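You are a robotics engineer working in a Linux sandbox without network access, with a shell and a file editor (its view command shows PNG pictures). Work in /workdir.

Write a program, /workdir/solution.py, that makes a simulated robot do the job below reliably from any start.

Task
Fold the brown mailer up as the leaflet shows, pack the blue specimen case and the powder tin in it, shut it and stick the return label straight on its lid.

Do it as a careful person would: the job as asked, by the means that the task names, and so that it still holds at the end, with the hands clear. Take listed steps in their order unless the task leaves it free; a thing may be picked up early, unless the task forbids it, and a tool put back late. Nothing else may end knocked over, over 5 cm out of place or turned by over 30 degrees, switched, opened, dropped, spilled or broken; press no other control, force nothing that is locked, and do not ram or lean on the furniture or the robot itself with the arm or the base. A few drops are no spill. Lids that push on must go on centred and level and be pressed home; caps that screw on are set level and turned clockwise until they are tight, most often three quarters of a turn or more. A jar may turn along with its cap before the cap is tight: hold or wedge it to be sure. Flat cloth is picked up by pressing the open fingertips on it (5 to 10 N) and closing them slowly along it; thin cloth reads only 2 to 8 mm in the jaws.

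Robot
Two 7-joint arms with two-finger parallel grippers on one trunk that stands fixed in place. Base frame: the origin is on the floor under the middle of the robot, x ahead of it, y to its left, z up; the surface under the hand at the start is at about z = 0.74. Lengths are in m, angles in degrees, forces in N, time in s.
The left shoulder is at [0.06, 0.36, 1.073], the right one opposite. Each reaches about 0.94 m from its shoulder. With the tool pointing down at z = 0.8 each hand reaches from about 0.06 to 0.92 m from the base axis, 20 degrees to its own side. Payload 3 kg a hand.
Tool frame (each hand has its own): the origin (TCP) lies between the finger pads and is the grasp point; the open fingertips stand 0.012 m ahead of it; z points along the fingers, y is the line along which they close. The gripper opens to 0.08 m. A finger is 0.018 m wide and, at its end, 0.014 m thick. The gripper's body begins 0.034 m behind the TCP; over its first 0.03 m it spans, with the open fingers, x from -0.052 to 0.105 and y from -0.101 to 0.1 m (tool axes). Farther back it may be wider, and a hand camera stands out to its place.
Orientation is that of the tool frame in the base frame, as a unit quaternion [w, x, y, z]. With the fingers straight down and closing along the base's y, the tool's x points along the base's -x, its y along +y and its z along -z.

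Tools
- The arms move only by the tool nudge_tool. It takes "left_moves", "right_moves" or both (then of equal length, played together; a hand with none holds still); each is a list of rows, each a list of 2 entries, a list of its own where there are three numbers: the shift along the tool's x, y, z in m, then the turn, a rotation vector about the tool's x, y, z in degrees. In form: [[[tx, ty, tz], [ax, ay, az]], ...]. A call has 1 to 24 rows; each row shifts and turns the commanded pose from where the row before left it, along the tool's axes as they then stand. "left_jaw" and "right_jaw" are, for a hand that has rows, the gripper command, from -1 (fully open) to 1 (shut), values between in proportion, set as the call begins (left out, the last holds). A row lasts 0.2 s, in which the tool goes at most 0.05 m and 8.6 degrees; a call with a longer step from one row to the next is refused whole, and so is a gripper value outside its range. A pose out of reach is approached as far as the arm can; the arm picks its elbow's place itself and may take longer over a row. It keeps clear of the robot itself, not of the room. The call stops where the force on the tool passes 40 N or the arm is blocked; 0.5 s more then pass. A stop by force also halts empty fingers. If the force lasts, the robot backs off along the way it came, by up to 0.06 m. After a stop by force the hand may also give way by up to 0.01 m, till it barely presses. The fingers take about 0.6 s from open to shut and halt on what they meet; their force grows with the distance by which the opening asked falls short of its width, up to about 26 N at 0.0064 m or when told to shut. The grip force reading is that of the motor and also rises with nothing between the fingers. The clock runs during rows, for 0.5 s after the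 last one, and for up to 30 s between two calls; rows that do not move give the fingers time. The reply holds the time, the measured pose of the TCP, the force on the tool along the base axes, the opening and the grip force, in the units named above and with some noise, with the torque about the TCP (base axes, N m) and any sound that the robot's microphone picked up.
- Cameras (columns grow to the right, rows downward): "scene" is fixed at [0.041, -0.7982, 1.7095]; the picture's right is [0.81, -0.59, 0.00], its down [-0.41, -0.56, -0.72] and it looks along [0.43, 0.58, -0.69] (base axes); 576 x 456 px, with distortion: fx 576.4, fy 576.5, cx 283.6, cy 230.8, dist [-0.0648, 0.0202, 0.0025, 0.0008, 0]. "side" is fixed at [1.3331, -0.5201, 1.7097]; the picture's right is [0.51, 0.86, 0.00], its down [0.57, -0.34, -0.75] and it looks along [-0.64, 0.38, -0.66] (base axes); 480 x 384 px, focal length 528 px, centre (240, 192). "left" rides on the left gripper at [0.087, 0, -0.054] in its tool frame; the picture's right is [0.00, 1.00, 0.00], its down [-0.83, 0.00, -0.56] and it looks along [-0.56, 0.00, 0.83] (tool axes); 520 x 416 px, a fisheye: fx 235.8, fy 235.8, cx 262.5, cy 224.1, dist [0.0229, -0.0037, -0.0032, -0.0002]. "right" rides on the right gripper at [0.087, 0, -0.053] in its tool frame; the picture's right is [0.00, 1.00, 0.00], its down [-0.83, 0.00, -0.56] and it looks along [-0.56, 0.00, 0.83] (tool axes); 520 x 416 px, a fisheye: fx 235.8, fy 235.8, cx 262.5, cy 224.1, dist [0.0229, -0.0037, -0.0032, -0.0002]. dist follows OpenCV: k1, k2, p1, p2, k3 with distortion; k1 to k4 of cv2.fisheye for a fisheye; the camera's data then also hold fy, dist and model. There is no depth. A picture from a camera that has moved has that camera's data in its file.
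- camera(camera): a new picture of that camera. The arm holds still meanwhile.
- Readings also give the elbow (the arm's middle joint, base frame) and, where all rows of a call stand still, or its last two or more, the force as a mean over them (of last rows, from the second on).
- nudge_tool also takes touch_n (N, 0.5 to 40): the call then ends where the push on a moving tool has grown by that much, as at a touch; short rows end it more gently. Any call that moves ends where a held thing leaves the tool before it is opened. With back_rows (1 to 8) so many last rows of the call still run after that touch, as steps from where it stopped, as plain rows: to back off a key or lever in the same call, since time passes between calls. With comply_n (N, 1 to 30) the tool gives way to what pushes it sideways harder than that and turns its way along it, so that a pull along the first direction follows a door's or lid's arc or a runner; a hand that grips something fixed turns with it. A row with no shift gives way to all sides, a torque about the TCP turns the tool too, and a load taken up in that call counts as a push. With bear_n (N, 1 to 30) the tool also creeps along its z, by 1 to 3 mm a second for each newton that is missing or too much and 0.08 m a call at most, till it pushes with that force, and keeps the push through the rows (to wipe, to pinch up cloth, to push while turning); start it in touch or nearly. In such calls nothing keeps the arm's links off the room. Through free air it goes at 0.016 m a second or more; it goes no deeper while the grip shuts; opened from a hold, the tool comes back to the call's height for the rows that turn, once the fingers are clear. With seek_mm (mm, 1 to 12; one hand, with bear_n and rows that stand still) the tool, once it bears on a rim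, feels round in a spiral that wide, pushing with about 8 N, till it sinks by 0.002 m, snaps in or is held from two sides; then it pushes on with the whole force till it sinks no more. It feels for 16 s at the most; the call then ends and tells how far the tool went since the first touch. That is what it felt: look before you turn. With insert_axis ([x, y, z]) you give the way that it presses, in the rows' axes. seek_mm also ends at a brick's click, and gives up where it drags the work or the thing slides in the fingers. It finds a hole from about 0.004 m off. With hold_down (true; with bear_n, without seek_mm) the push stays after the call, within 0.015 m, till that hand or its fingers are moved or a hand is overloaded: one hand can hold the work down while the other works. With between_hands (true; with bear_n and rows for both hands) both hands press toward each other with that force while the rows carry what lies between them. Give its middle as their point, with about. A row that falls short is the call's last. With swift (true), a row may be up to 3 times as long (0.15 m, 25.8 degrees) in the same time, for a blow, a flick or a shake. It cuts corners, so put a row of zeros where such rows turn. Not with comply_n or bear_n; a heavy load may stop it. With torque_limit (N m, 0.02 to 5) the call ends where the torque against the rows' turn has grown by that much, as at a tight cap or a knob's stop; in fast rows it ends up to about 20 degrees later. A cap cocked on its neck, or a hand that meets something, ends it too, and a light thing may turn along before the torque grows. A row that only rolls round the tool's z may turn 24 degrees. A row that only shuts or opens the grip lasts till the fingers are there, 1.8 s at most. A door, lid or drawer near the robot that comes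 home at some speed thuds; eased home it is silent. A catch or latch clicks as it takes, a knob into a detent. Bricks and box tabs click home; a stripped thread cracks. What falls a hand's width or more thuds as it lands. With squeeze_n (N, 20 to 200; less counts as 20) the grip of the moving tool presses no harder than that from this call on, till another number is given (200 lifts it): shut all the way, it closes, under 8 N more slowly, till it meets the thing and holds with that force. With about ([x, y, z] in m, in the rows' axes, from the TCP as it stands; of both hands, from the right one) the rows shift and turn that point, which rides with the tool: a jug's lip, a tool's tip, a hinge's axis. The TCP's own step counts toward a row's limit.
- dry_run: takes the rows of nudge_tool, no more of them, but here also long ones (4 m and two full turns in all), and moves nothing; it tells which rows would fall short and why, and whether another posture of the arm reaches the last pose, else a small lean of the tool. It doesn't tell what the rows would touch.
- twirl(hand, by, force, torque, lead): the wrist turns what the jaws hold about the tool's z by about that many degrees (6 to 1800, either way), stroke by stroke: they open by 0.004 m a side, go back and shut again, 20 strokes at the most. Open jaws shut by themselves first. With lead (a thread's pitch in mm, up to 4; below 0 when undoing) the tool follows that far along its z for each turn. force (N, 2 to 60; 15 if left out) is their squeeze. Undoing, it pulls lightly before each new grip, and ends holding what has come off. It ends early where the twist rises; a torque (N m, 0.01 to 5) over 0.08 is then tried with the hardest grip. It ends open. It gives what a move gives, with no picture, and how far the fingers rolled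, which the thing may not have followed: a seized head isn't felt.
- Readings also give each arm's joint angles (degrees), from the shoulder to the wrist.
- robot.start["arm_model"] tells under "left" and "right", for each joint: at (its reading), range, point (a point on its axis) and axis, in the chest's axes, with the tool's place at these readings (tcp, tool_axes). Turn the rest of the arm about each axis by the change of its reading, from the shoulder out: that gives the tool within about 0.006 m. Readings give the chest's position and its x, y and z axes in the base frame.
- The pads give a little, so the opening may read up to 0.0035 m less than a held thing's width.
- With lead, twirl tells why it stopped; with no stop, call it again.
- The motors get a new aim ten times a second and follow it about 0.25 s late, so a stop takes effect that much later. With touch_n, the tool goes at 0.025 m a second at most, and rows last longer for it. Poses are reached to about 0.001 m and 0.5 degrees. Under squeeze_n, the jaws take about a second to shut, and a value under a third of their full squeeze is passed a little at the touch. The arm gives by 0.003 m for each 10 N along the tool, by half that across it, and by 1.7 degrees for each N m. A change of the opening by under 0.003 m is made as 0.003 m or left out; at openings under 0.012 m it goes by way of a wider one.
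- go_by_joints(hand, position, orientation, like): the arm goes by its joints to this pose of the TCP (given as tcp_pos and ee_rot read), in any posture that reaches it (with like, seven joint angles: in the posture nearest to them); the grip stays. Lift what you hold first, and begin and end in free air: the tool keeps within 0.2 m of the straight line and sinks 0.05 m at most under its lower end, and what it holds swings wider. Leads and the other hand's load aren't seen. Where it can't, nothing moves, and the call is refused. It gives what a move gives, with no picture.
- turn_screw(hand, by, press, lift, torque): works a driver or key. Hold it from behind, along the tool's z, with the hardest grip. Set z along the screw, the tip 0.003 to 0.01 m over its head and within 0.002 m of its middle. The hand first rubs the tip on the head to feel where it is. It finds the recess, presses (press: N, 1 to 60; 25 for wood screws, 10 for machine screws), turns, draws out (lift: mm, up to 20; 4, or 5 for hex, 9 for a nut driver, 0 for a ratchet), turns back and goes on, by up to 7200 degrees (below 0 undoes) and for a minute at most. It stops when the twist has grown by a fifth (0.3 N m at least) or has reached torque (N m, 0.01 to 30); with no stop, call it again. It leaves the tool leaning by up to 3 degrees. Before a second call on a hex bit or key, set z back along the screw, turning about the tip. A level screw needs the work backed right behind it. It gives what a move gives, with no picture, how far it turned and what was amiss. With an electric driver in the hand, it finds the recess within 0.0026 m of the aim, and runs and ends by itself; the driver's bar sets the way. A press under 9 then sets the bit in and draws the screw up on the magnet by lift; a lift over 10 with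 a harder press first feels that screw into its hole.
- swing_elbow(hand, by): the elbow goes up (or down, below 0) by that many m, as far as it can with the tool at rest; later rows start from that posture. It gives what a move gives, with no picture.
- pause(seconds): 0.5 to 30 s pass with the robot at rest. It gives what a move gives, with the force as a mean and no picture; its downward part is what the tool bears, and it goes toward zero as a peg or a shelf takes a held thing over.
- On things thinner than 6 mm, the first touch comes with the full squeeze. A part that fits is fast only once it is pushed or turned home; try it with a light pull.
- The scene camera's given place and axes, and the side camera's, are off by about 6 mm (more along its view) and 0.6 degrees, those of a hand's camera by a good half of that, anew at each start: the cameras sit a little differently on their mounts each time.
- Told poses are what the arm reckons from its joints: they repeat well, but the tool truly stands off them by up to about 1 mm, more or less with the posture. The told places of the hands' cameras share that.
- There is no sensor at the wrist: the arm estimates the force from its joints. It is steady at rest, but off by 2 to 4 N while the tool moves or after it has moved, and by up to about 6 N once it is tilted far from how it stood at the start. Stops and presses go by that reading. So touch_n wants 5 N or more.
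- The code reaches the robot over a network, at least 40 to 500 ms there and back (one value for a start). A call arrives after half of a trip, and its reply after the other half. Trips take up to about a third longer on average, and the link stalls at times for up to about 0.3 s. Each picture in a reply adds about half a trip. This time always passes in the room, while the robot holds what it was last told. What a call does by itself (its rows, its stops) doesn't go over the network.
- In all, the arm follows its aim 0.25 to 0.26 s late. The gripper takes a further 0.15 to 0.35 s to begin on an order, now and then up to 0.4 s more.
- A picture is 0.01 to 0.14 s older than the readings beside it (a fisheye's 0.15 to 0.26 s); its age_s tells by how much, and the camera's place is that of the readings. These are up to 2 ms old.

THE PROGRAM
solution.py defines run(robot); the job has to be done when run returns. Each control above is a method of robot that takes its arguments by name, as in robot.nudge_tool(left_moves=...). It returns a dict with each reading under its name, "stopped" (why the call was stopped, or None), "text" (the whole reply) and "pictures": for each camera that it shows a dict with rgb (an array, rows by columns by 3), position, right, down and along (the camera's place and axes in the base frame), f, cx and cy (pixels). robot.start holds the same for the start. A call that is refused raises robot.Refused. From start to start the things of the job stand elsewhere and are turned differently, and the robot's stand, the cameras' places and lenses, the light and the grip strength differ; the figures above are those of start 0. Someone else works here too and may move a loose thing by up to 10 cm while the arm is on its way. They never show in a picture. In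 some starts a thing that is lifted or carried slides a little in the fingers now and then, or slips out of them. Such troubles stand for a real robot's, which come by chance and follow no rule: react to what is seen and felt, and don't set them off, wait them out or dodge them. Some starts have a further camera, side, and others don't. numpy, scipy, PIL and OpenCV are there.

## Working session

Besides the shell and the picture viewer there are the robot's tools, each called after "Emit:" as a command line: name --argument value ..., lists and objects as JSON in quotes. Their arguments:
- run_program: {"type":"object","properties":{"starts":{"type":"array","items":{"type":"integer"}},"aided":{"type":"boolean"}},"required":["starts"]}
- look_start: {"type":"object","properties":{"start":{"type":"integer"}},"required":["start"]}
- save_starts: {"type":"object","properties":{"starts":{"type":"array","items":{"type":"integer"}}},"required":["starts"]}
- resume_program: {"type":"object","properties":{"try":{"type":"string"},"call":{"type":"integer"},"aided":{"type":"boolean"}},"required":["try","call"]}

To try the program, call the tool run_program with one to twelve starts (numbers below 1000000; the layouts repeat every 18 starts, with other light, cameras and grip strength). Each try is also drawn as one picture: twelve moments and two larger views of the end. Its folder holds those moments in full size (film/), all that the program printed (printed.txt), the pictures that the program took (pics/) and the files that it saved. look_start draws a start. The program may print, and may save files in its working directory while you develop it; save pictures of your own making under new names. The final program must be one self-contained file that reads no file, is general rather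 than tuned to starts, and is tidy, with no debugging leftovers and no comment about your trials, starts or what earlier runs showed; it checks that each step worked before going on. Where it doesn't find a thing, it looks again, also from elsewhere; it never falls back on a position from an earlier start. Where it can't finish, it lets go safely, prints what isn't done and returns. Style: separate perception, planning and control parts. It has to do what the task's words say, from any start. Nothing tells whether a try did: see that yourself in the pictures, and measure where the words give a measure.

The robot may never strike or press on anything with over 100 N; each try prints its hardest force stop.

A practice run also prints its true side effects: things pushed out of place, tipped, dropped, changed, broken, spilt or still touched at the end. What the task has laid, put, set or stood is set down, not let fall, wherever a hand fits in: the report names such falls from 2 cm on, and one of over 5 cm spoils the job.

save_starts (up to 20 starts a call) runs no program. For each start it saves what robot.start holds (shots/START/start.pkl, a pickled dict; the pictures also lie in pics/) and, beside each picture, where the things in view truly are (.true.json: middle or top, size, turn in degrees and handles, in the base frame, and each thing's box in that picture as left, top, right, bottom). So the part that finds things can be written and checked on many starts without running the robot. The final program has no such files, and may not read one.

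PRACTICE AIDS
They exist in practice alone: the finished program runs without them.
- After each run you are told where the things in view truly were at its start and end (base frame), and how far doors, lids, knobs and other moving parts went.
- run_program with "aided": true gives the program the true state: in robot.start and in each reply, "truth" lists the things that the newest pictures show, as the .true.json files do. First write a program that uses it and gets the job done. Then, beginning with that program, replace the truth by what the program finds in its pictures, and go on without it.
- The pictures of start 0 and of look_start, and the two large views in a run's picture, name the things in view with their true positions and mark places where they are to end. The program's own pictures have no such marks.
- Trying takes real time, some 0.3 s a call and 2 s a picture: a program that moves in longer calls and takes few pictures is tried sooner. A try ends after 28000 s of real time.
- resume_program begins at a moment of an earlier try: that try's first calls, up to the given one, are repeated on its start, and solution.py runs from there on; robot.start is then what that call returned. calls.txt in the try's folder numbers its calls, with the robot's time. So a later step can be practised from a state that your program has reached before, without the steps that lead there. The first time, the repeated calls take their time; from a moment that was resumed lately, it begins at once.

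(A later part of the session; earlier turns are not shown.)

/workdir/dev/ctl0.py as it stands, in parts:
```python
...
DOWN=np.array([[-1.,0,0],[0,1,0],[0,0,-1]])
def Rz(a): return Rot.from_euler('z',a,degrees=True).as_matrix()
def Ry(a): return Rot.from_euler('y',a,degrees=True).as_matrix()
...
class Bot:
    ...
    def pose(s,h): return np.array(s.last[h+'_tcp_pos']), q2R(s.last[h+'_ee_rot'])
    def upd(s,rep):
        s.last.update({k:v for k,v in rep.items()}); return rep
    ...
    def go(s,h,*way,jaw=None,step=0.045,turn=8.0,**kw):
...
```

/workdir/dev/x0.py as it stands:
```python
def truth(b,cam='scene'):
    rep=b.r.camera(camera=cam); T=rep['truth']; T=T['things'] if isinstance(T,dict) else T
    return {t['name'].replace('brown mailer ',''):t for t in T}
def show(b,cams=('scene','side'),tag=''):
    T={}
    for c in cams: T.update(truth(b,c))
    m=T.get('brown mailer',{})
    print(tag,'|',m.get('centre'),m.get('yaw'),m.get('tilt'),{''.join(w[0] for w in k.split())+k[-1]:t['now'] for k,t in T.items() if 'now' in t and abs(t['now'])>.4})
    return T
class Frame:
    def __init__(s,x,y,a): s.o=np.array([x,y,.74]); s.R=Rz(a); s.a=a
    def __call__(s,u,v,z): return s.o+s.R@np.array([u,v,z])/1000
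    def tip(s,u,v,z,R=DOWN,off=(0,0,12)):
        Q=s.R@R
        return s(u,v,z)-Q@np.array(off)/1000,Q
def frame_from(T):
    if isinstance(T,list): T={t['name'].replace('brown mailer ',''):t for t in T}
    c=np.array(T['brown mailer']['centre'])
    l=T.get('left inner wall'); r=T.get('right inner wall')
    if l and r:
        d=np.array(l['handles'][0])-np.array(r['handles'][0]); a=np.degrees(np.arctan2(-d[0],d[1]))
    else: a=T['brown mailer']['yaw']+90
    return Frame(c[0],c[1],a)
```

```bash
cd /workdir; cat > dev/e5.py <<'E'
def run(robot):
    b=Bot(robot)
    p,R=b.pose('left'); b.go('left',(p+[0,0,.03],R),(p+[0.05,.2,.2],R))
    T=show(b); M=Frame(.427,-.001,-4)
    def wall(th,r=48,n=0,v=-50):
        t=np.radians(th); R=Ry(th-90)@Rz(90)@DOWN
        return M(-51.5-r*np.cos(t)+n*np.sin(t),v,1.5+r*np.sin(t)+n*np.cos(t)),M.R@R
    def meas(tag): return show(b,('side',),tag)
    b.go('right',*[wall(a) for a in np.linspace(35,90,8)]); meas(90)
    b.go('right',wall(90),jaw=-1); T=meas('open')
    b.go('right',wall(90,100),jaw=-1); T=meas('free')
    robot.pause(seconds=10); T=meas('free10')
    M=frame_from(T)
    def arc(r,th0,th1): return [M.tip(-51.5-r*np.cos(t)-2*np.sin(t),0,1.5+r*np.sin(t)-2*np.cos(t),DOWN,(-9 if t<1.6 else 9,0,12)) if 0 else M.tip(-51.5-r*np.cos(t)-2*np.sin(t),0,1.5+r*np.sin(t)-2*np.cos(t),DOWN,(-9,0,12)) for t in np.radians(np.arange(th0,th1+(.1 if th1>th0 else -.1),10 if th1>th0 else -10))]
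    b.go('right',M.tip(-130,0,100),M.tip(-130,0,20),jaw=1)
    b.go('left',M.tip(60,190,100,Rz(-90)@DOWN),M.tip(0,190,8,Rz(-90)@DOWN),jaw=-.8)
    r=b.go('left',M.tip(0,190,-3,Rz(-90)@DOWN),touch_n=6,step=.002)
    r=b.upd(robot.nudge_tool(left_moves=[[[0,0,0],[0,0,0]]]*8,bear_n=20,hold_down=True))
    for th,hold in ((90,20),(120,0),(150,0),(180,0),(180,10)):
        b.go('right',*arc(45,20,th),step=.01); r=robot.pause(seconds=max(.5,hold)); meas((th,hold,r['right_ft_force']))
        b.go('right',*arc(45,th,th-10),step=.01); r=robot.pause(seconds=.5); meas((th-10,r['right_ft_force']))
        b.go('right',*arc(45,th-10,30),M.tip(-130,0,20)); meas('free')
    robot.pause(seconds=20); meas('free20')
E
cat dev/ctl0.py dev/x0.py dev/e5.py > solution.py
```

```text
(no output)
```

Emit:
resume_program --try "015_start0" --call 28 --aided true

```text
start 0: the program ran to its end; ended at 189 s after 58 calls; force stops 4, the hardest at 55 N; side effects: parcel left inner is still touched; picture: runs/016_start0/film.png
truly, at the start (base frame, m): brown mailer middle [0.535, -0.007, 0.741], turned -93.0 degrees; blue specimen case middle [0.519, 0.277, 0.749], turned -102.0 degrees; brown mailer inside top [0.539, -0.007, 0.743], turned -93.0 degrees; powder tin middle [0.634, 0.325, 0.749], turned -96.0 degrees; return label middle [0.531, -0.348, 0.816], turned -86.0 degrees; brown mailer right wall top middle [0.526, -0.162, 0.741], turned to -0.0 degrees (shut 90.0, open 0.0); brown mailer right outer wall middle [0.528, -0.127, 0.741], turned to -0.0 degrees (shut 90.0, open 0.0); brown mailer right inner wall middle [0.524, -0.196, 0.741], turned to -0.0 degrees (shut 90.0, open 0.0); brown mailer right front ear middle [0.447, -0.11, 0.741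], turned to -0.0 degrees (shut 90.0, open 0.0); brown mailer right back ear middle [0.61, -0.119, 0.741], turned to 0.0 degrees (shut 90.0, open 0.0); label feeder middle [0.574, -0.346, 0.777], turned -86.0 degrees; brown mailer left inner wall middle [0.545, 0.181, 0.741], turned to -0.0 degrees (shut 90.0, open 0.0); brown mailer front wall middle [0.452, -0.002, 0.741], turned to 0.0 degrees (shut 90.0, open 0.0); brown mailer back wall middle [0.618, -0.012, 0.741], turned to -0.0 degrees (shut 90.0, open 0.0); brown mailer left wall top middle [0.543, 0.147, 0.741], turned to -0.0 degrees (shut 90.0, open 0.0); brown mailer right lid wing middle [0.693, -0.116, 0.741], turned to 0.0 degrees (shut 90.0, open 0.0)
truly, at the end (base frame, m): brown mailer middle [0.513, 0.004, 0.742], turned -92.0 degrees; blue specimen case middle [0.519, 0.277, 0.749], turned -102.0 degrees; brown mailer inside top [0.517, 0.004, 0.743], turned -92.0 degrees; powder tin middle [0.634, 0.325, 0.749], turned -96.0 degrees; return label middle [0.531, -0.348, 0.816], turned -86.0 degrees; brown mailer left inner wall middle [0.519, 0.192, 0.742], turned to 0.0 degrees (shut 90.0, open 0.0); brown mailer left wall top middle [0.518, 0.159, 0.742], turned to -0.0 degrees (shut 90.0, open 0.0); brown mailer left front ear middle [0.459, 0.113, 0.771], turned to -0.8 degrees (shut 90.0, open 0.0); brown mailer left outer wall middle [0.517, 0.124, 0.742], turned to 0.0 degrees (shut 90.0, open 0.0); brown mailer front wall middle [0.456, 0.006, 0.772], turned to 79.0 degrees (shut 90.0, open 0.0); brown mailer left back ear middle [0.598, 0.109, 0.742], turned to 1.3 degrees (shut 90.0, open 0.0); brown mailer right front ear middle [0.452, -0.102, 0.771], turned to -0.8 degrees (shut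 90.0, open 0.0); brown mailer right outer wall middle [0.509, -0.116, 0.742], turned to 0.1 degrees (shut 90.0, open 0.0); brown mailer back wall middle [0.596, 0.001, 0.742], turned to -0.0 degrees (shut 90.0, open 0.0); brown mailer left lid wing middle [0.681, 0.098, 0.742], turned to 1.3 degrees (shut 90.0, open 0.0); brown mailer right wall top middle [0.508, -0.151, 0.742], turned to 0.0 degrees (shut 90.0, open 0.0)
truly, parts that move: brown mailer right wall top turns from 90 (shut) to 0 (open) degrees: -0 at the start, -0 to -0 on the way, 0 at the end; brown mailer right outer wall turns from 90 (shut) to 0 (open) degrees: -0 at the start, -0.3 to 0.1 on the way, 0.1 at the end; brown mailer right inner wall turns from 90 (shut) to 0 (open) degrees: -0 at the start, -0 to -0 on the way, 0 at the end; brown mailer right front ear turns from 90 (shut) to 0 (open) degrees: -0 at the start, -12.5 to -0 on the way, -0.8 at the end; brown mailer right back ear turns from 90 (shut) to 0 (open) degrees: 0 at the start, 0 to 0.1 on the way, 0.1 at the end; brown mailer left inner wall turns from 90 (shut) to 0 (open) degrees: -0 at the start, -0 to 0.8 on the way, 0 at the end; brown mailer front wall turns from 90 (shut) to 0 (open) degrees: 0 at the start, 0 to 142.7 on the way, 79 at the end; brown mailer back wall turns from 90 (shut) to 0 (open) degrees: -0 at the start, -0.1 to 2.8 on the way, -0 at the end
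lfer': 0.9, 'lber': 1.3}
free10 | [0.456, 0.0, 0.742] -92.0 0 {'fwl': 43.8, 'lfer': 0.9, 'lber': 1.3}
(90, 20, [-2.5, -2.0, 0.1]) | [0.459, -0.001, 0.744] -91.0 1 {'liwl': 0.7, 'fwl': 87.0, 'lwtp': 0.5, 'lfer': 0.9, 'lber': 1.3, 'llwg': 1.4}
(80, [-0.8, -0.9, 0.4]) | [0.459, -0.001, 0.743] -91.0 1 {'fwl': 79.6, 'lfer': 0.9, 'lber': 1.3, 'llwg': 1.4}
free | [0.459, -0.001, 0.742] -91.0 0 {'fwl': 49.7, 'lfer': 0.9, 'lber': 1.3, 'llwg': 1.4}
(120, 0, [-2.2, -0.9, 1.3]) | [0.46, -0.001, 0.741] -91.0 0 {'fwl': 113.8, 'lfer': 0.9, 'lber': 1.3}
(110, [0.1, 0.3, -0.9]) | [0.46, -0.001, 0.742] -91.0 0 {'fwl': 103.6, 'lfer': 0.9, 'lber': 1.3}
free | [0.46, -0.001, 0.742] -91.0 0 {'fwl': 61.4, 'lfer': 0.9, 'lber': 1.3, 'llwg': 1.4}
(150, 0, [-8.1, -0.2, 9.5]) | [0.461, -0.001, 0.741] -91.0 0 {'fwl': 142.7, 'lfer': -12.1, 'rfer': -12.1, 'lber': 1.3}
(140, [-1.8, 2.2, 6.0]) | [0.461, -0.001, 0.741] -91.0 0 {'fwl': 140.9, 'lfer': -10.1, 'rfer': -10.1, 'lber': 1.3}
free | [0.46, -0.001, 0.742] -91.0 0 {'fwl': 80.9, 'lfer': -1.5, 'lber': 1.3, 'rfer': -1.5, 'llwg': 1.3}
right p [0.4386 0.0014 0.7821] err [-1.9  0.9 26.6] F [-0.5, 0.0, 3.2] w 0.0 stopped in row 19 (right hand): the force on the tool passed its limit at 46 N (the readin
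(180, 0, [-0.6, -0.1, 4.6]) | [0.472, 0.001, 0.741] -90.0 0 {'fwl': 136.5, 'lfer': -2.5, 'rfer': -2.5, 'lber': 1.3}
right p [0.4419 0.0014 0.7764] err [ 2.4  0.8 13.1] F [-0.3, 0.3, 1.7] w 0.0 stopped in row 3 (right hand): the force on the tool passed its limit at 55 N (the reading
(170, [0.5, 0.3, -0.1]) | [0.507, 0.003, 0.742] -92.0 0 {'fwl': 87.7, 'lfer': -0.8, 'rfer': -0.8, 'lber': 1.3}
right p [0.4403 0.0008 0.7699] err [114.2  -3.7  -2.1] F [1.1, 0.4, 0.9] w 0.0 stopped in row 2 (right hand): the force on the tool passed its limit at 45 N (the reading
free | [0.509, 0.003, 0.742] -92.0 0 {'fwl': 85.0, 'lfer': -0.8, 'rfer': -0.8, 'lber': 1.3}
(180, 10, [-1.3, -7.7, 32.3]) | [0.51, 0.003, 0.742] -92.0 0 {'fwl': 86.7, 'lfer': -0.8, 'rfer': -0.8, 'lber': 1.3}
right p [0.4447 0.001  0.7697] err [5.2 0.4 6.4] F [2.1, -0.1, 1.7] w 0.0 stopped in row 2 (right hand): the force on the tool passed its limit at 55 N (the reading
(170, [1.2, -0.3, -0.1]) | [0.513, 0.004, 0.742] -92.0 0 {'fwl': 84.4, 'lfer': -0.8, 'rfer': -0.8, 'lber': 1.3}
free | [0.513, 0.004, 0.742] -92.0 0 {'lfer': -0.8, 'fwl': 79.0, 'lber': 1.3, 'rfer': -0.8, 'llwg': 1.3}
free20 | [0.513, 0.004, 0.742] -92.0 0 {'lfer': -0.8, 'fwl': 79.0, 'lber': 1.3, 'rfer': -0.8, 'llwg': 1.3}
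```

```bash
cd /workdir; head -5 runs/016_start0/printed.txt | cut -c1-150
```

```text
 | [0.424, 0.0, 0.745] -95.0 3 {'fwl': 31.5, 'lfer': 0.9, 'bwl': 2.8, 'lowl': 0.8, 'lber': 1.4}
90 | [0.428, -0.001, 0.745] -94.0 2 {'fwl': 87.7, 'bwl': 1.4, 'lfer': 0.9, 'lowl': 1.7, 'lber': 1.7}
open | [0.456, 0.0, 0.742] -92.0 0 {'fwl': 43.8, 'lfer': 0.9, 'lber': 1.3}
free | [0.456, 0.0, 0.742] -92.0 0 {'fwl': 43.8, 'lfer': 0.9, 'lber': 1.3}
free10 | [0.456, 0.0, 0.742] -92.0 0 {'fwl': 43.8, 'lfer': 0.9, 'lber': 1.3}
```

```bash
cd /workdir; sed -n '28,80p' runs/016_start0/calls.txt | tr '\n' ';' | sed 's/nudge_tool/n/g; s/camera/c/g'
```

```text
28 43.3 s c;29 46.4 s n;30 46.8 s c;31 47.3 s c;32 49.9 s n;33 50.2 s c;34 51.9 s n;35 52.3 s c;36 53.6 s n;37 54.0 s c;38 64.9 s pause;39 65.2 s c;40 69.1 s n;41 72.1 s n;42 74.0 s n;43 76.4 s n;44 79.2 s n;45 100.0 s pause;46 100.3 s c;47 101.7 s n;48 103.1 s pause;49 103.4 s c;50 105.8 s n;51 106.1 s c;52 109.7 s n;53 111.0 s pause;54 111.3 s c;55 112.7 s n;56 114.0 s pause;57 114.3 s c;58 117.3 s n;59 117.6 s c;60 121.8 s n;61 123.1 s pause;62 123.4 s c;63 124.8 s n;64 126.1 s pause;65 126.4 s c;66 130.2 s n;67 130.5 s c;68 135.2 s n;69 136.5 s pause;70 136.8 s c;71 138.4 s n;72 139.7 s pause;73 140.0 s c;74 141.4 s n;75 141.7 s c;76 147.5 s n;77 148.5 s n;78 159.3 s pause;79 159.7 s c;80 160.9 s n;
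```

```bash
cd /workdir; ls; ls dev runs; cat dev/ctl0.py dev/x0.py; cat dev/geo.py
```

```text
dev
pics
runs
shots
solution.py
start0
v
dev:
ctl0.py
e1.py
e2.py
e3.py
e4.py
e5.py
geo.py
x0.py

runs:
002_start0
003_start0
004_start0
005_start0
006_start0
007_start0
008_start0
009_start4
010_start4
011_start4
012_start4
013_start4
014_start0
015_start0
016_start0
import numpy as np, cv2, json, pickle, math
from scipy.spatial.transform import Rotation as Rot, Slerp
DOWN=np.array([[-1.,0,0],[0,1,0],[0,0,-1]])
def Rz(a): return Rot.from_euler('z',a,degrees=True).as_matrix()
def Ry(a): return Rot.from_euler('y',a,degrees=True).as_matrix()
def Rx(a): return Rot.from_euler('x',a,degrees=True).as_matrix()
def q2R(q): return Rot.from_quat([q[1],q[2],q[3],q[0]]).as_matrix()
def R2q(R):
    q=Rot.from_matrix(R).as_quat(); return [float(q[3]),float(q[0]),float(q[1]),float(q[2])]
class Bot:
    def __init__(s,robot):
        s.r=robot; s.last=dict(robot.start); s.verbose=False
    def pose(s,h): return np.array(s.last[h+'_tcp_pos']), q2R(s.last[h+'_ee_rot'])
    def upd(s,rep):
        s.last.update({k:v for k,v in rep.items()}); return rep
    def rows(s,h,way,step=0.045,turn=8.0):
        p,R=s.pose(h); out=[]
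        for q,Q in way:
            q=np.array(q,float); Q=R if Q is None else Q
            rv=Rot.from_matrix(R.T@Q).as_rotvec()
            n=max(1,math.ceil(np.linalg.norm(q-p)/step-1e-6),math.ceil(np.degrees(np.linalg.norm(rv))/turn-1e-6))
            d=(q-p)/n
            for i in range(n):
                out.append([(R.T@d).tolist(),np.degrees(rv/n).tolist()]); R=R@Rot.from_rotvec(rv/n).as_matrix()
            p=q
        return out
    def go(s,h,*way,jaw=None,step=0.045,turn=8.0,**kw):
        rows=s.rows(h,way,step,turn)
        for i in range(0,len(rows),24):
            a={h+'_moves':rows[i:i+24]}
            if jaw is not None: a[h+'_jaw']=jaw
            rep=s.upd(s.r.nudge_tool(**a,**kw))
            if rep['stopped']: break
        p,R=s.pose(h)
        x=[l for l in rep['text'].split('\n') if l.split(':')[0] not in rep]
        if x and not rep['stopped']: print('NOTE',x)
        if s.verbose or (rep['stopped'] and 'changed by as much' not in rep['stopped']): print(h,'p',p.round(4),'err',((p-np.array(way[-1][0]))*1000).round(1),'F',rep[h+'_ft_force'],'w',rep[h+'_gripper_width'],(rep['stopped'] or '')[:90])
        return rep
    def cam(s,c):
        return s.r.camera(camera=c)['pictures'][c]
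def cam_pose(target,along,dist,xhint=(-1,0,0)):
    """tool pose that puts the hand camera dist from target looking along"""
    a=np.array(along,float); a/=np.linalg.norm(a)
    ca=np.array([-.56,0,.83]); ca/=np.linalg.norm(ca); cr=np.array([0,1.,0]); cd=np.cross(ca,cr)
    r=np.cross(a,np.array(xhint,float)); r/=np.linalg.norm(r); d=np.cross(a,r)
    R=np.array([r,d,a]).T@np.array([cr,cd,ca])
    return np.array(target)-a*dist-R@np.array([.087,0,-.054]),R
def truth(b,cam='scene'):
    rep=b.r.camera(camera=cam); T=rep['truth']; T=T['things'] if isinstance(T,dict) else T
    return {t['name'].replace('brown mailer ',''):t for t in T}
def show(b,cams=('scene','side'),tag=''):
    T={}
    for c in cams: T.update(truth(b,c))
    m=T.get('brown mailer',{})
    print(tag,'|',m.get('centre'),m.get('yaw'),m.get('tilt'),{''.join(w[0] for w in k.split())+k[-1]:t['now'] for k,t in T.items() if 'now' in t and abs(t['now'])>.4})
    return T
class Frame:
    def __init__(s,x,y,a): s.o=np.array([x,y,.74]); s.R=Rz(a); s.a=a
    def __call__(s,u,v,z): return s.o+s.R@np.array([u,v,z])/1000
    def tip(s,u,v,z,R=DOWN,off=(0,0,12)):
        Q=s.R@R
        return s(u,v,z)-Q@np.array(off)/1000,Q
def frame_from(T):
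    if isinstance(T,list): T={t['name'].replace('brown mailer ',''):t for t in T}
    c=np.array(T['brown mailer']['centre'])
    l=T.get('left inner wall'); r=T.get('right inner wall')
    if l and r:
        d=np.array(l['handles'][0])-np.array(r['handles'][0]); a=np.degrees(np.arctan2(-d[0],d[1]))
    else: a=T['brown mailer']['yaw']+90
    return Frame(c[0],c[1],a)
import numpy as np, cv2, json, pickle
from scipy.spatial.transform import Rotation as Rot
def project(cam, P):
    P=np.asarray(P,float); sh=P.shape[:-1]
    d=P.reshape(-1,3)-np.asarray(cam['position'])
    x=d@np.asarray(cam['right']); y=d@np.asarray(cam['down']); z=d@np.asarray(cam['along'])
    f=cam['f']; fy=cam.get('fy',f); k=cam.get('dist'); m=cam.get('model')
    if m=='fisheye':
        r=np.hypot(x,y); th=np.arctan2(r,z); t2=th*th
        td=th*(1+t2*(k[0]+t2*(k[1]+t2*(k[2]+t2*k[3]))))
        s=td/np.maximum(r,1e-9); u=x*s; v=y*s
    else:
        z=np.maximum(z,1e-3); u=x/z; v=y/z
        if k is not None:
            r2=u*u+v*v; g=1+r2*(k[0]+r2*(k[1]+r2*k[4]))
            u,v=u*g+2*k[2]*u*v+k[3]*(r2+2*u*u), v*g+k[2]*(r2+2*v*v)+2*k[3]*u*v
    return np.stack([cam['cx']+f*u,cam['cy']+fy*v],-1).reshape(sh+(2,))
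def rays(cam, uv):
    uv=np.asarray(uv,float).reshape(-1,2)
    f=cam['f']; fy=cam.get('fy',f); k=cam.get('dist'); m=cam.get('model')
    u=(uv[:,0]-cam['cx'])/f; v=(uv[:,1]-cam['cy'])/fy
    if m=='fisheye':
        td=np.hypot(u,v); th=td.copy()
        for _ in range(12):
            t2=th*th; th=td/(1+t2*(k[0]+t2*(k[1]+t2*(k[2]+t2*k[3]))))
        s=np.sin(th)/np.maximum(td,1e-9); d=np.stack([u*s,v*s,np.cos(th)],-1)
    else:
        x,y=u.copy(),v.copy()
        if k is not None:
            for _ in range(10):
                r2=x*x+y*y; g=1+r2*(k[0]+r2*(k[1]+r2*k[4]))
                x=(u-2*k[2]*x*y-k[3]*(r2+2*x*x))/g; y=(v-k[2]*(r2+2*y*y)-2*k[3]*x*y)/g
        d=np.stack([x,y,np.ones_like(x)],-1); d/=np.linalg.norm(d,axis=1,keepdims=True)
    return d@np.array([cam['right'],cam['down'],cam['along']])
def on_plane(cam,uv,z):
    d=rays(cam,uv); p=np.asarray(cam['position']); return p+d*((z-p[2])/d[:,2])[:,None]
def tri(cams,uvs):
    A=np.zeros((3,3)); b=np.zeros(3)
    for c,uv in zip(cams,uvs):
        d=rays(c,uv)[0]; M=np.eye(3)-np.outer(d,d); A+=M; b+=M@np.asarray(c['position'])
    return np.linalg.solve(A,b)
def load(path):
    c=json.load(open(path.replace('.png','.json'))); c['rgb']=cv2.imread(path)[:,:,::-1].copy(); return c
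def warp(cam,o,ex,ey,w,h):
    j,i=np.meshgrid(np.arange(w),np.arange(h))
    P=np.asarray(o)+j[...,None]*np.asarray(ex)+i[...,None]*np.asarray(ey)
    uv=project(cam,P).astype(np.float32)
    return cv2.remap(cam['rgb'],uv[...,0],uv[...,1],cv2.INTER_CUBIC)
def save(p,rgb): cv2.imwrite(p,np.ascontiguousarray(rgb[:,:,::-1]))
```

View /workdir/start0/pics/000_scene.png

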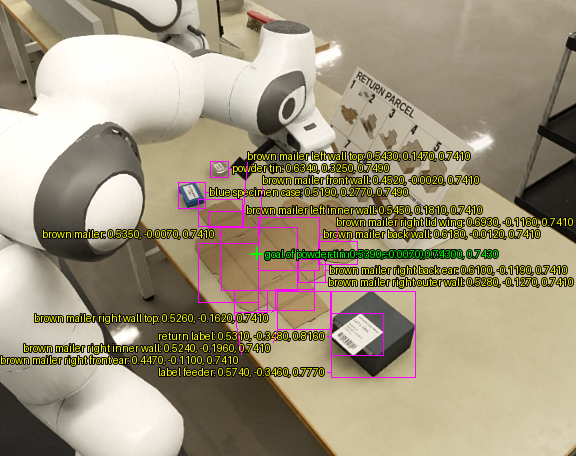

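```bash
cd /workdir; cat dev/e4.py; echo ------; cat dev/e5.py; echo -----; tail -40 runs/016_start0/printed.txt; ls runs/016_start0 runs/016_start0/film; tail -20 runs/016_start0/calls.txt; cat shots/0/pics/*scene.true.json | head -150
```

```text
def run(robot):
    b=Bot(robot); M=frame_from(robot.start['truth'])
    b.go('right',M.tip(30,0,60),M.tip(30,0,8))
    b.go('right',M.tip(30,0,-3),touch_n=6,step=.002)
    b.go('right',M.tip(30,0,-2))
    u=30; x=M.o[0]
    for k in range(5):
        u-=(x-.432)*1000
        b.go('right',M.tip(u,0,-2),step=.01); T=show(b,('side',),b.last['right_ft_force']); x=T['brown mailer']['centre'][0]
        if x<.436: break
    b.go('right',M.tip(u,0,60),M.tip(-150,-40,100))
    T=show(b); M=frame_from(T)
    Rl=Rz(-90)@DOWN
    b.go('left',M.tip(0,130,100,Rl),M.tip(0,130,8,Rl),jaw=-.8)
    r=b.go('left',M.tip(0,130,-3,Rl),touch_n=6,step=.002)
    r=b.upd(robot.nudge_tool(left_moves=[[[0,0,0],[0,0,0]]]*8,bear_n=20,hold_down=True))
    def wall(th,r=48,n=0,v=-50):
        t=np.radians(th); R=Ry(th-90)@Rz(90)@DOWN
        return M(-51.5-r*np.cos(t)+n*np.sin(t),v,1.5+r*np.sin(t)+n*np.cos(t)),M.R@R
    p,R=wall(35,45)
    b.go('right',M.tip(-150,-50,100,Rz(90)@DOWN),(p+[-.04,0,.03],R),(p+[-.03,0,-.01],R),(p+[-.0,0,-.005],R),step=.02)
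    show(b)
    b.go('right',(p,R),step=.003)
    for j in (-.5,0,.5,1): b.go('right',(p,R),jaw=j); T=show(b,('side',),j)
    if b.last['right_gripper_width']<.0003: return
    def meas(tag):
        r=b.upd(robot.pause(seconds=.6)); print(r['right_ft_force'],r['right_wrist_torque'],r['right_gripper_width'],r['right_grasp_force']); return show(b,('side',),tag)
    cur=35
    for th in (35,60,90,110,130):
        b.go('right',*[wall(a) for a in np.linspace(cur,th,8)],step=.01); meas(th)
        b.go('right',wall(th),jaw=-1); T=meas('open')
        if th>50: b.go('right',*[wall(a) for a in np.linspace(th,max(35,th-35),5)],jaw=-1,step=.01); T=meas('free')
        cur=max(35,T['front wall']['now'])
        b.go('right',wall(cur),step=.01); b.go('right',wall(cur),jaw=1)
    b.go('right',wall(cur),jaw=-1); meas('free'); robot.pause(seconds=10); meas('10s')
------
def run(robot):
    b=Bot(robot)
    p,R=b.pose('left'); b.go('left',(p+[0,0,.03],R),(p+[0.05,.2,.2],R))
    T=show(b); M=Frame(.427,-.001,-4)
    def wall(th,r=48,n=0,v=-50):
        t=np.radians(th); R=Ry(th-90)@Rz(90)@DOWN
        return M(-51.5-r*np.cos(t)+n*np.sin(t),v,1.5+r*np.sin(t)+n*np.cos(t)),M.R@R
    def meas(tag): return show(b,('side',),tag)
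    b.go('right',*[wall(a) for a in np.linspace(35,90,8)]); meas(90)
    b.go('right',wall(90),jaw=-1); T=meas('open')
    b.go('right',wall(90,100),jaw=-1); T=meas('free')
    robot.pause(seconds=10); T=meas('free10')
    M=frame_from(T)
    def arc(r,th0,th1): return [M.tip(-51.5-r*np.cos(t)-2*np.sin(t),0,1.5+r*np.sin(t)-2*np.cos(t),DOWN,(-9 if t<1.6 else 9,0,12)) if 0 else M.tip(-51.5-r*np.cos(t)-2*np.sin(t),0,1.5+r*np.sin(t)-2*np.cos(t),DOWN,(-9,0,12)) for t in np.radians(np.arange(th0,th1+(.1 if th1>th0 else -.1),10 if th1>th0 else -10))]
    b.go('right',M.tip(-130,0,100),M.tip(-130,0,20),jaw=1)
    b.go('left',M.tip(60,190,100,Rz(-90)@DOWN),M.tip(0,190,8,Rz(-90)@DOWN),jaw=-.8)
    r=b.go('left',M.tip(0,190,-3,Rz(-90)@DOWN),touch_n=6,step=.002)
    r=b.upd(robot.nudge_tool(left_moves=[[[0,0,0],[0,0,0]]]*8,bear_n=20,hold_down=True))
    for th,hold in ((90,20),(120,0),(150,0),(180,0),(180,10)):
        b.go('right',*arc(45,20,th),step=.01); r=robot.pause(seconds=max(.5,hold)); meas((th,hold,r['right_ft_force']))
        b.go('right',*arc(45,th,th-10),step=.01); r=robot.pause(seconds=.5); meas((th-10,r['right_ft_force']))
        b.go('right',*arc(45,th-10,30),M.tip(-130,0,20)); meas('free')
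    robot.pause(seconds=20); meas('free20')
-----
 | [0.424, 0.0, 0.745] -95.0 3 {'fwl': 31.5, 'lfer': 0.9, 'bwl': 2.8, 'lowl': 0.8, 'lber': 1.4}
90 | [0.428, -0.001, 0.745] -94.0 2 {'fwl': 87.7, 'bwl': 1.4, 'lfer': 0.9, 'lowl': 1.7, 'lber': 1.7}
open | [0.456, 0.0, 0.742] -92.0 0 {'fwl': 43.8, 'lfer': 0.9, 'lber': 1.3}
free | [0.456, 0.0, 0.742] -92.0 0 {'fwl': 43.8, 'lfer': 0.9, 'lber': 1.3}
free10 | [0.456, 0.0, 0.742] -92.0 0 {'fwl': 43.8, 'lfer': 0.9, 'lber': 1.3}
(90, 20, [-2.5, -2.0, 0.1]) | [0.459, -0.001, 0.744] -91.0 1 {'liwl': 0.7, 'fwl': 87.0, 'lwtp': 0.5, 'lfer': 0.9, 'lber': 1.3, 'llwg': 1.4}
(80, [-0.8, -0.9, 0.4]) | [0.459, -0.001, 0.743] -91.0 1 {'fwl': 79.6, 'lfer': 0.9, 'lber': 1.3, 'llwg': 1.4}
free | [0.459, -0.001, 0.742] -91.0 0 {'fwl': 49.7, 'lfer': 0.9, 'lber': 1.3, 'llwg': 1.4}
(120, 0, [-2.2, -0.9, 1.3]) | [0.46, -0.001, 0.741] -91.0 0 {'fwl': 113.8, 'lfer': 0.9, 'lber': 1.3}
(110, [0.1, 0.3, -0.9]) | [0.46, -0.001, 0.742] -91.0 0 {'fwl': 103.6, 'lfer': 0.9, 'lber': 1.3}
free | [0.46, -0.001, 0.742] -91.0 0 {'fwl': 61.4, 'lfer': 0.9, 'lber': 1.3, 'llwg': 1.4}
(150, 0, [-8.1, -0.2, 9.5]) | [0.461, -0.001, 0.741] -91.0 0 {'fwl': 142.7, 'lfer': -12.1, 'rfer': -12.1, 'lber': 1.3}
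(140, [-1.8, 2.2, 6.0]) | [0.461, -0.001, 0.741] -91.0 0 {'fwl': 140.9, 'lfer': -10.1, 'rfer': -10.1, 'lber': 1.3}
free | [0.46, -0.001, 0.742] -91.0 0 {'fwl': 80.9, 'lfer': -1.5, 'lber': 1.3, 'rfer': -1.5, 'llwg': 1.3}
right p [0.4386 0.0014 0.7821] err [-1.9  0.9 26.6] F [-0.5, 0.0, 3.2] w 0.0 stopped in row 19 (right hand): the force on the tool passed its limit at 46 N (the readin
(180, 0, [-0.6, -0.1, 4.6]) | [0.472, 0.001, 0.741] -90.0 0 {'fwl': 136.5, 'lfer': -2.5, 'rfer': -2.5, 'lber': 1.3}
right p [0.4419 0.0014 0.7764] err [ 2.4  0.8 13.1] F [-0.3, 0.3, 1.7] w 0.0 stopped in row 3 (right hand): the force on the tool passed its limit at 55 N (the reading
(170, [0.5, 0.3, -0.1]) | [0.507, 0.003, 0.742] -92.0 0 {'fwl': 87.7, 'lfer': -0.8, 'rfer': -0.8, 'lber': 1.3}
right p [0.4403 0.0008 0.7699] err [114.2  -3.7  -2.1] F [1.1, 0.4, 0.9] w 0.0 stopped in row 2 (right hand): the force on the tool passed its limit at 45 N (the reading
free | [0.509, 0.003, 0.742] -92.0 0 {'fwl': 85.0, 'lfer': -0.8, 'rfer': -0.8, 'lber': 1.3}
(180, 10, [-1.3, -7.7, 32.3]) | [0.51, 0.003, 0.742] -92.0 0 {'fwl': 86.7, 'lfer': -0.8, 'rfer': -0.8, 'lber': 1.3}
right p [0.4447 0.001  0.7697] err [5.2 0.4 6.4] F [2.1, -0.1, 1.7] w 0.0 stopped in row 2 (right hand): the force on the tool passed its limit at 55 N (the reading
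(170, [1.2, -0.3, -0.1]) | [0.513, 0.004, 0.742] -92.0 0 {'fwl': 84.4, 'lfer': -0.8, 'rfer': -0.8, 'lber': 1.3}
free | [0.513, 0.004, 0.742] -92.0 0 {'lfer': -0.8, 'fwl': 79.0, 'lber': 1.3, 'rfer': -0.8, 'llwg': 1.3}
free20 | [0.513, 0.004, 0.742] -92.0 0 {'lfer': -0.8, 'fwl': 79.0, 'lber': 1.3, 'rfer': -0.8, 'llwg': 1.3}
runs/016_start0:
calls.txt
film
film.png
pics
printed.txt
solution.py

runs/016_start0/film:
00_0s.png
01_11s.png
02_27s.png
03_39s.png
04_47s.png
05_65s.png
06_79s.png
07_106s.png
08_122s.png
09_138s.png
10_159s.png
11_189s.png
67 130.5 s camera
68 135.2 s nudge_tool
69 136.5 s pause
70 136.8 s camera
71 138.4 s nudge_tool
72 139.7 s pause
73 140.0 s camera
74 141.4 s nudge_tool
75 141.7 s camera
76 147.5 s nudge_tool
77 148.5 s nudge_tool
78 159.3 s pause
79 159.7 s camera
80 160.9 s nudge_tool
81 162.3 s pause
82 162.6 s camera
83 166.8 s nudge_tool
84 167.1 s camera
85 188.0 s pause
86 188.3 s camera
{"time_s": 0.0, "things": [{"name": "brown mailer", "centre": [0.535, -0.007, 0.741], "size": [0.176, 0.103, 0.003], "yaw": -93.0, "tilt": 0, "foot_top_z": [0.74, 0.743], "box": [221, 227, 297, 290]}, {"name": "blue specimen case", "centre": [0.519, 0.277, 0.749], "size": [0.076, 0.048, 0.018], "yaw": -102.0, "tilt": 0, "foot_top_z": [0.74, 0.758], "box": [178, 182, 205, 208]}, {"name": "brown mailer inside", "top": [0.539, -0.007, 0.743], "size": [0.132, 0.076], "yaw": -93.0}, {"name": "powder tin", "centre": [0.634, 0.325, 0.749], "size": [0.049, 0.049, 0.018], "yaw": -96.0, "tilt": 0, "foot_top_z": [0.74, 0.758], "box": [210, 161, 228, 177]}, {"name": "return label", "centre": [0.531, -0.348, 0.816], "size": [0.06, 0.08, 0.0], "yaw": -86.0, "tilt": 0, "foot_top_z": [0.815, 0.816], "box": [331, 313, 383, 355]}, {"name": "brown mailer right wall top",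 "centre": [0.526, -0.162, 0.741], "moves": "turns", "axis": [-1.0, 0.06, 0.0], "pivot": [0.526, -0.158, 0.741], "now": -0.0, "shut_open": [90.0, 0.0], "box": [275, 289, 314, 310]}, {"name": "brown mailer right outer wall", "centre": [0.528, -0.127, 0.741], "moves": "turns", "axis": [-1.0, 0.06, 0.0], "pivot": [0.53, -0.095, 0.741], "now": -0.0, "shut_open": [90.0, 0.0], "box": [258, 270, 314, 310]}, {"name": "brown mailer right inner wall", "centre": [0.524, -0.196, 0.741], "handles": [[0.523, -0.219, 0.741]], "moves": "turns", "axis": [-1.0, 0.06, 0.0], "pivot": [0.526, -0.165, 0.741], "now": -0.0, "shut_open": [90.0, 0.0], "box": [277, 291, 330, 329]}, {"name": "brown mailer right front ear", "centre": [0.447, -0.11, 0.741], "handles": [[0.45, -0.127, 0.741]], "moves": "turns", "axis": [-1.0, 0.06, 0.0], "pivot": [0.446, -0.087, 0.741], "now": -0.0, "shut_open": [90.0, 0.0], "box": [234, 290, 267, 312]}, {"name": "brown mailer right back ear", "centre": [0.61, -0.119, 0.741], "handles": [[0.605, -0.136, 0.741]], "moves": "turns", "axis": [-1.0, 0.06, 0.0], "pivot": [0.613, -0.097, 0.741], "now": 0.0, "shut_open": [90.0, 0.0], "box": [298, 259, 325, 282]}, {"name": "label feeder", "centre": [0.574, -0.346, 0.777], "size": [0.12, 0.118, 0.075], "yaw": -86.0, "tilt": 0, "foot_top_z": [0.74, 0.815], "box": [331, 291, 415, 377]}, {"name": "brown mailer left inner wall", "centre": [0.545, 0.181, 0.741], "handles": [[0.547, 0.205, 0.741]], "moves": "turns", "axis": [1.0, -0.06, 0.0], "pivot": [0.544, 0.151, 0.741], "now": -0.0, "shut_open": [90.0, 0.0], "box": [198, 199, 242, 226]}, {"name": "brown mailer front wall", "centre": [0.452, -0.002, 0.741], "moves": "turns", "axis": [0.06, 1.0, 0.0], "pivot": [0.483, -0.004, 0.741], "now": 0.0, "shut_open": [90.0, 0.0], "box": [198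, 243, 258, 302]}, {"name": "brown mailer back wall", "centre": [0.618, -0.012, 0.741], "moves": "turns", "axis": [-0.06, -1.0, 0.0], "pivot": [0.586, -0.01, 0.741], "now": -0.0, "shut_open": [90.0, 0.0], "box": [258, 217, 319, 270]}, {"name": "brown mailer left wall top", "centre": [0.543, 0.147, 0.741], "moves": "turns", "axis": [1.0, -0.06, 0.0], "pivot": [0.543, 0.144, 0.741], "now": -0.0, "shut_open": [90.0, 0.0], "box": [208, 211, 243, 227]}, {"name": "brown mailer right lid wing", "centre": [0.693, -0.116, 0.741], "handles": [[0.701, -0.14, 0.741]], "moves": "turns", "axis": [-1.0, 0.06, 0.0], "pivot": [0.693, -0.093, 0.741], "now": 0.0, "shut_open": [90.0, 0.0], "box": [318, 241, 357, 264]}]}
```

```bash
cd /workdir; cat > dev/e6.py <<'EOF'
def run(robot):
    b=Bot(robot); M=Frame(.46,-.001,-1)
    def meas(tag): return show(b,('side',),tag)
    def arc(r,th0,th1,side=1,v=0): return [M.tip(-51.5-r*np.cos(t)-2*side*np.sin(t),v,1.5+r*np.sin(t)-2*side*np.cos(t),DOWN,(-9*side,0,12)) for t in np.radians(np.linspace(th0,th1,int(abs(th1-th0)/10)+2))]
    b.go('right',*arc(45,40,136),step=.01); meas('136'); robot.pause(seconds=30); meas('30s')
    b.go('right',*arc(45,136,40),step=.01); T=meas('free')
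    # ear
    def ear(e0,e1,r=34,z=24):
        out=[]
        for e in np.radians(np.linspace(e0,e1,int(abs(e1-e0)/12)+2)):
            s=9*abs(np.cos(e))+14*abs(np.sin(e))+1.5
            out.append(M.tip(-55+r*np.sin(e)-s*np.cos(e),-83-r*np.cos(e)-s*np.sin(e),z))
        return out
    b.go('right',M.tip(-100,-117,30))
    for e in (60,100,140):
        b.go('right',*ear(-15,e),step=.012); meas(('ear',e))
        b.go('right',*ear(e,0),step=.02); T=meas('free')
    # pinch
    R=Rz(-90)@DOWN
    b.go('right',M.tip(-70,-120,100)); b.go('right',M.tip(-25,-130,100,R),jaw=-1)
    b.go('right',M.tip(-62,-115,24,R),jaw=-1,step=.02)
    b.go('right',M.tip(-66,-105,24,R),M.tip(-66,-75,24,R),step=.01); meas('in')
    b.go('right',M.tip(-66,-66,24,R),M.tip(-60,-60,24,R),step=.01); meas('in2')
EOF
cat dev/ctl0.py dev/x0.py dev/e6.py > solution.py
```

```text
(no output)
```

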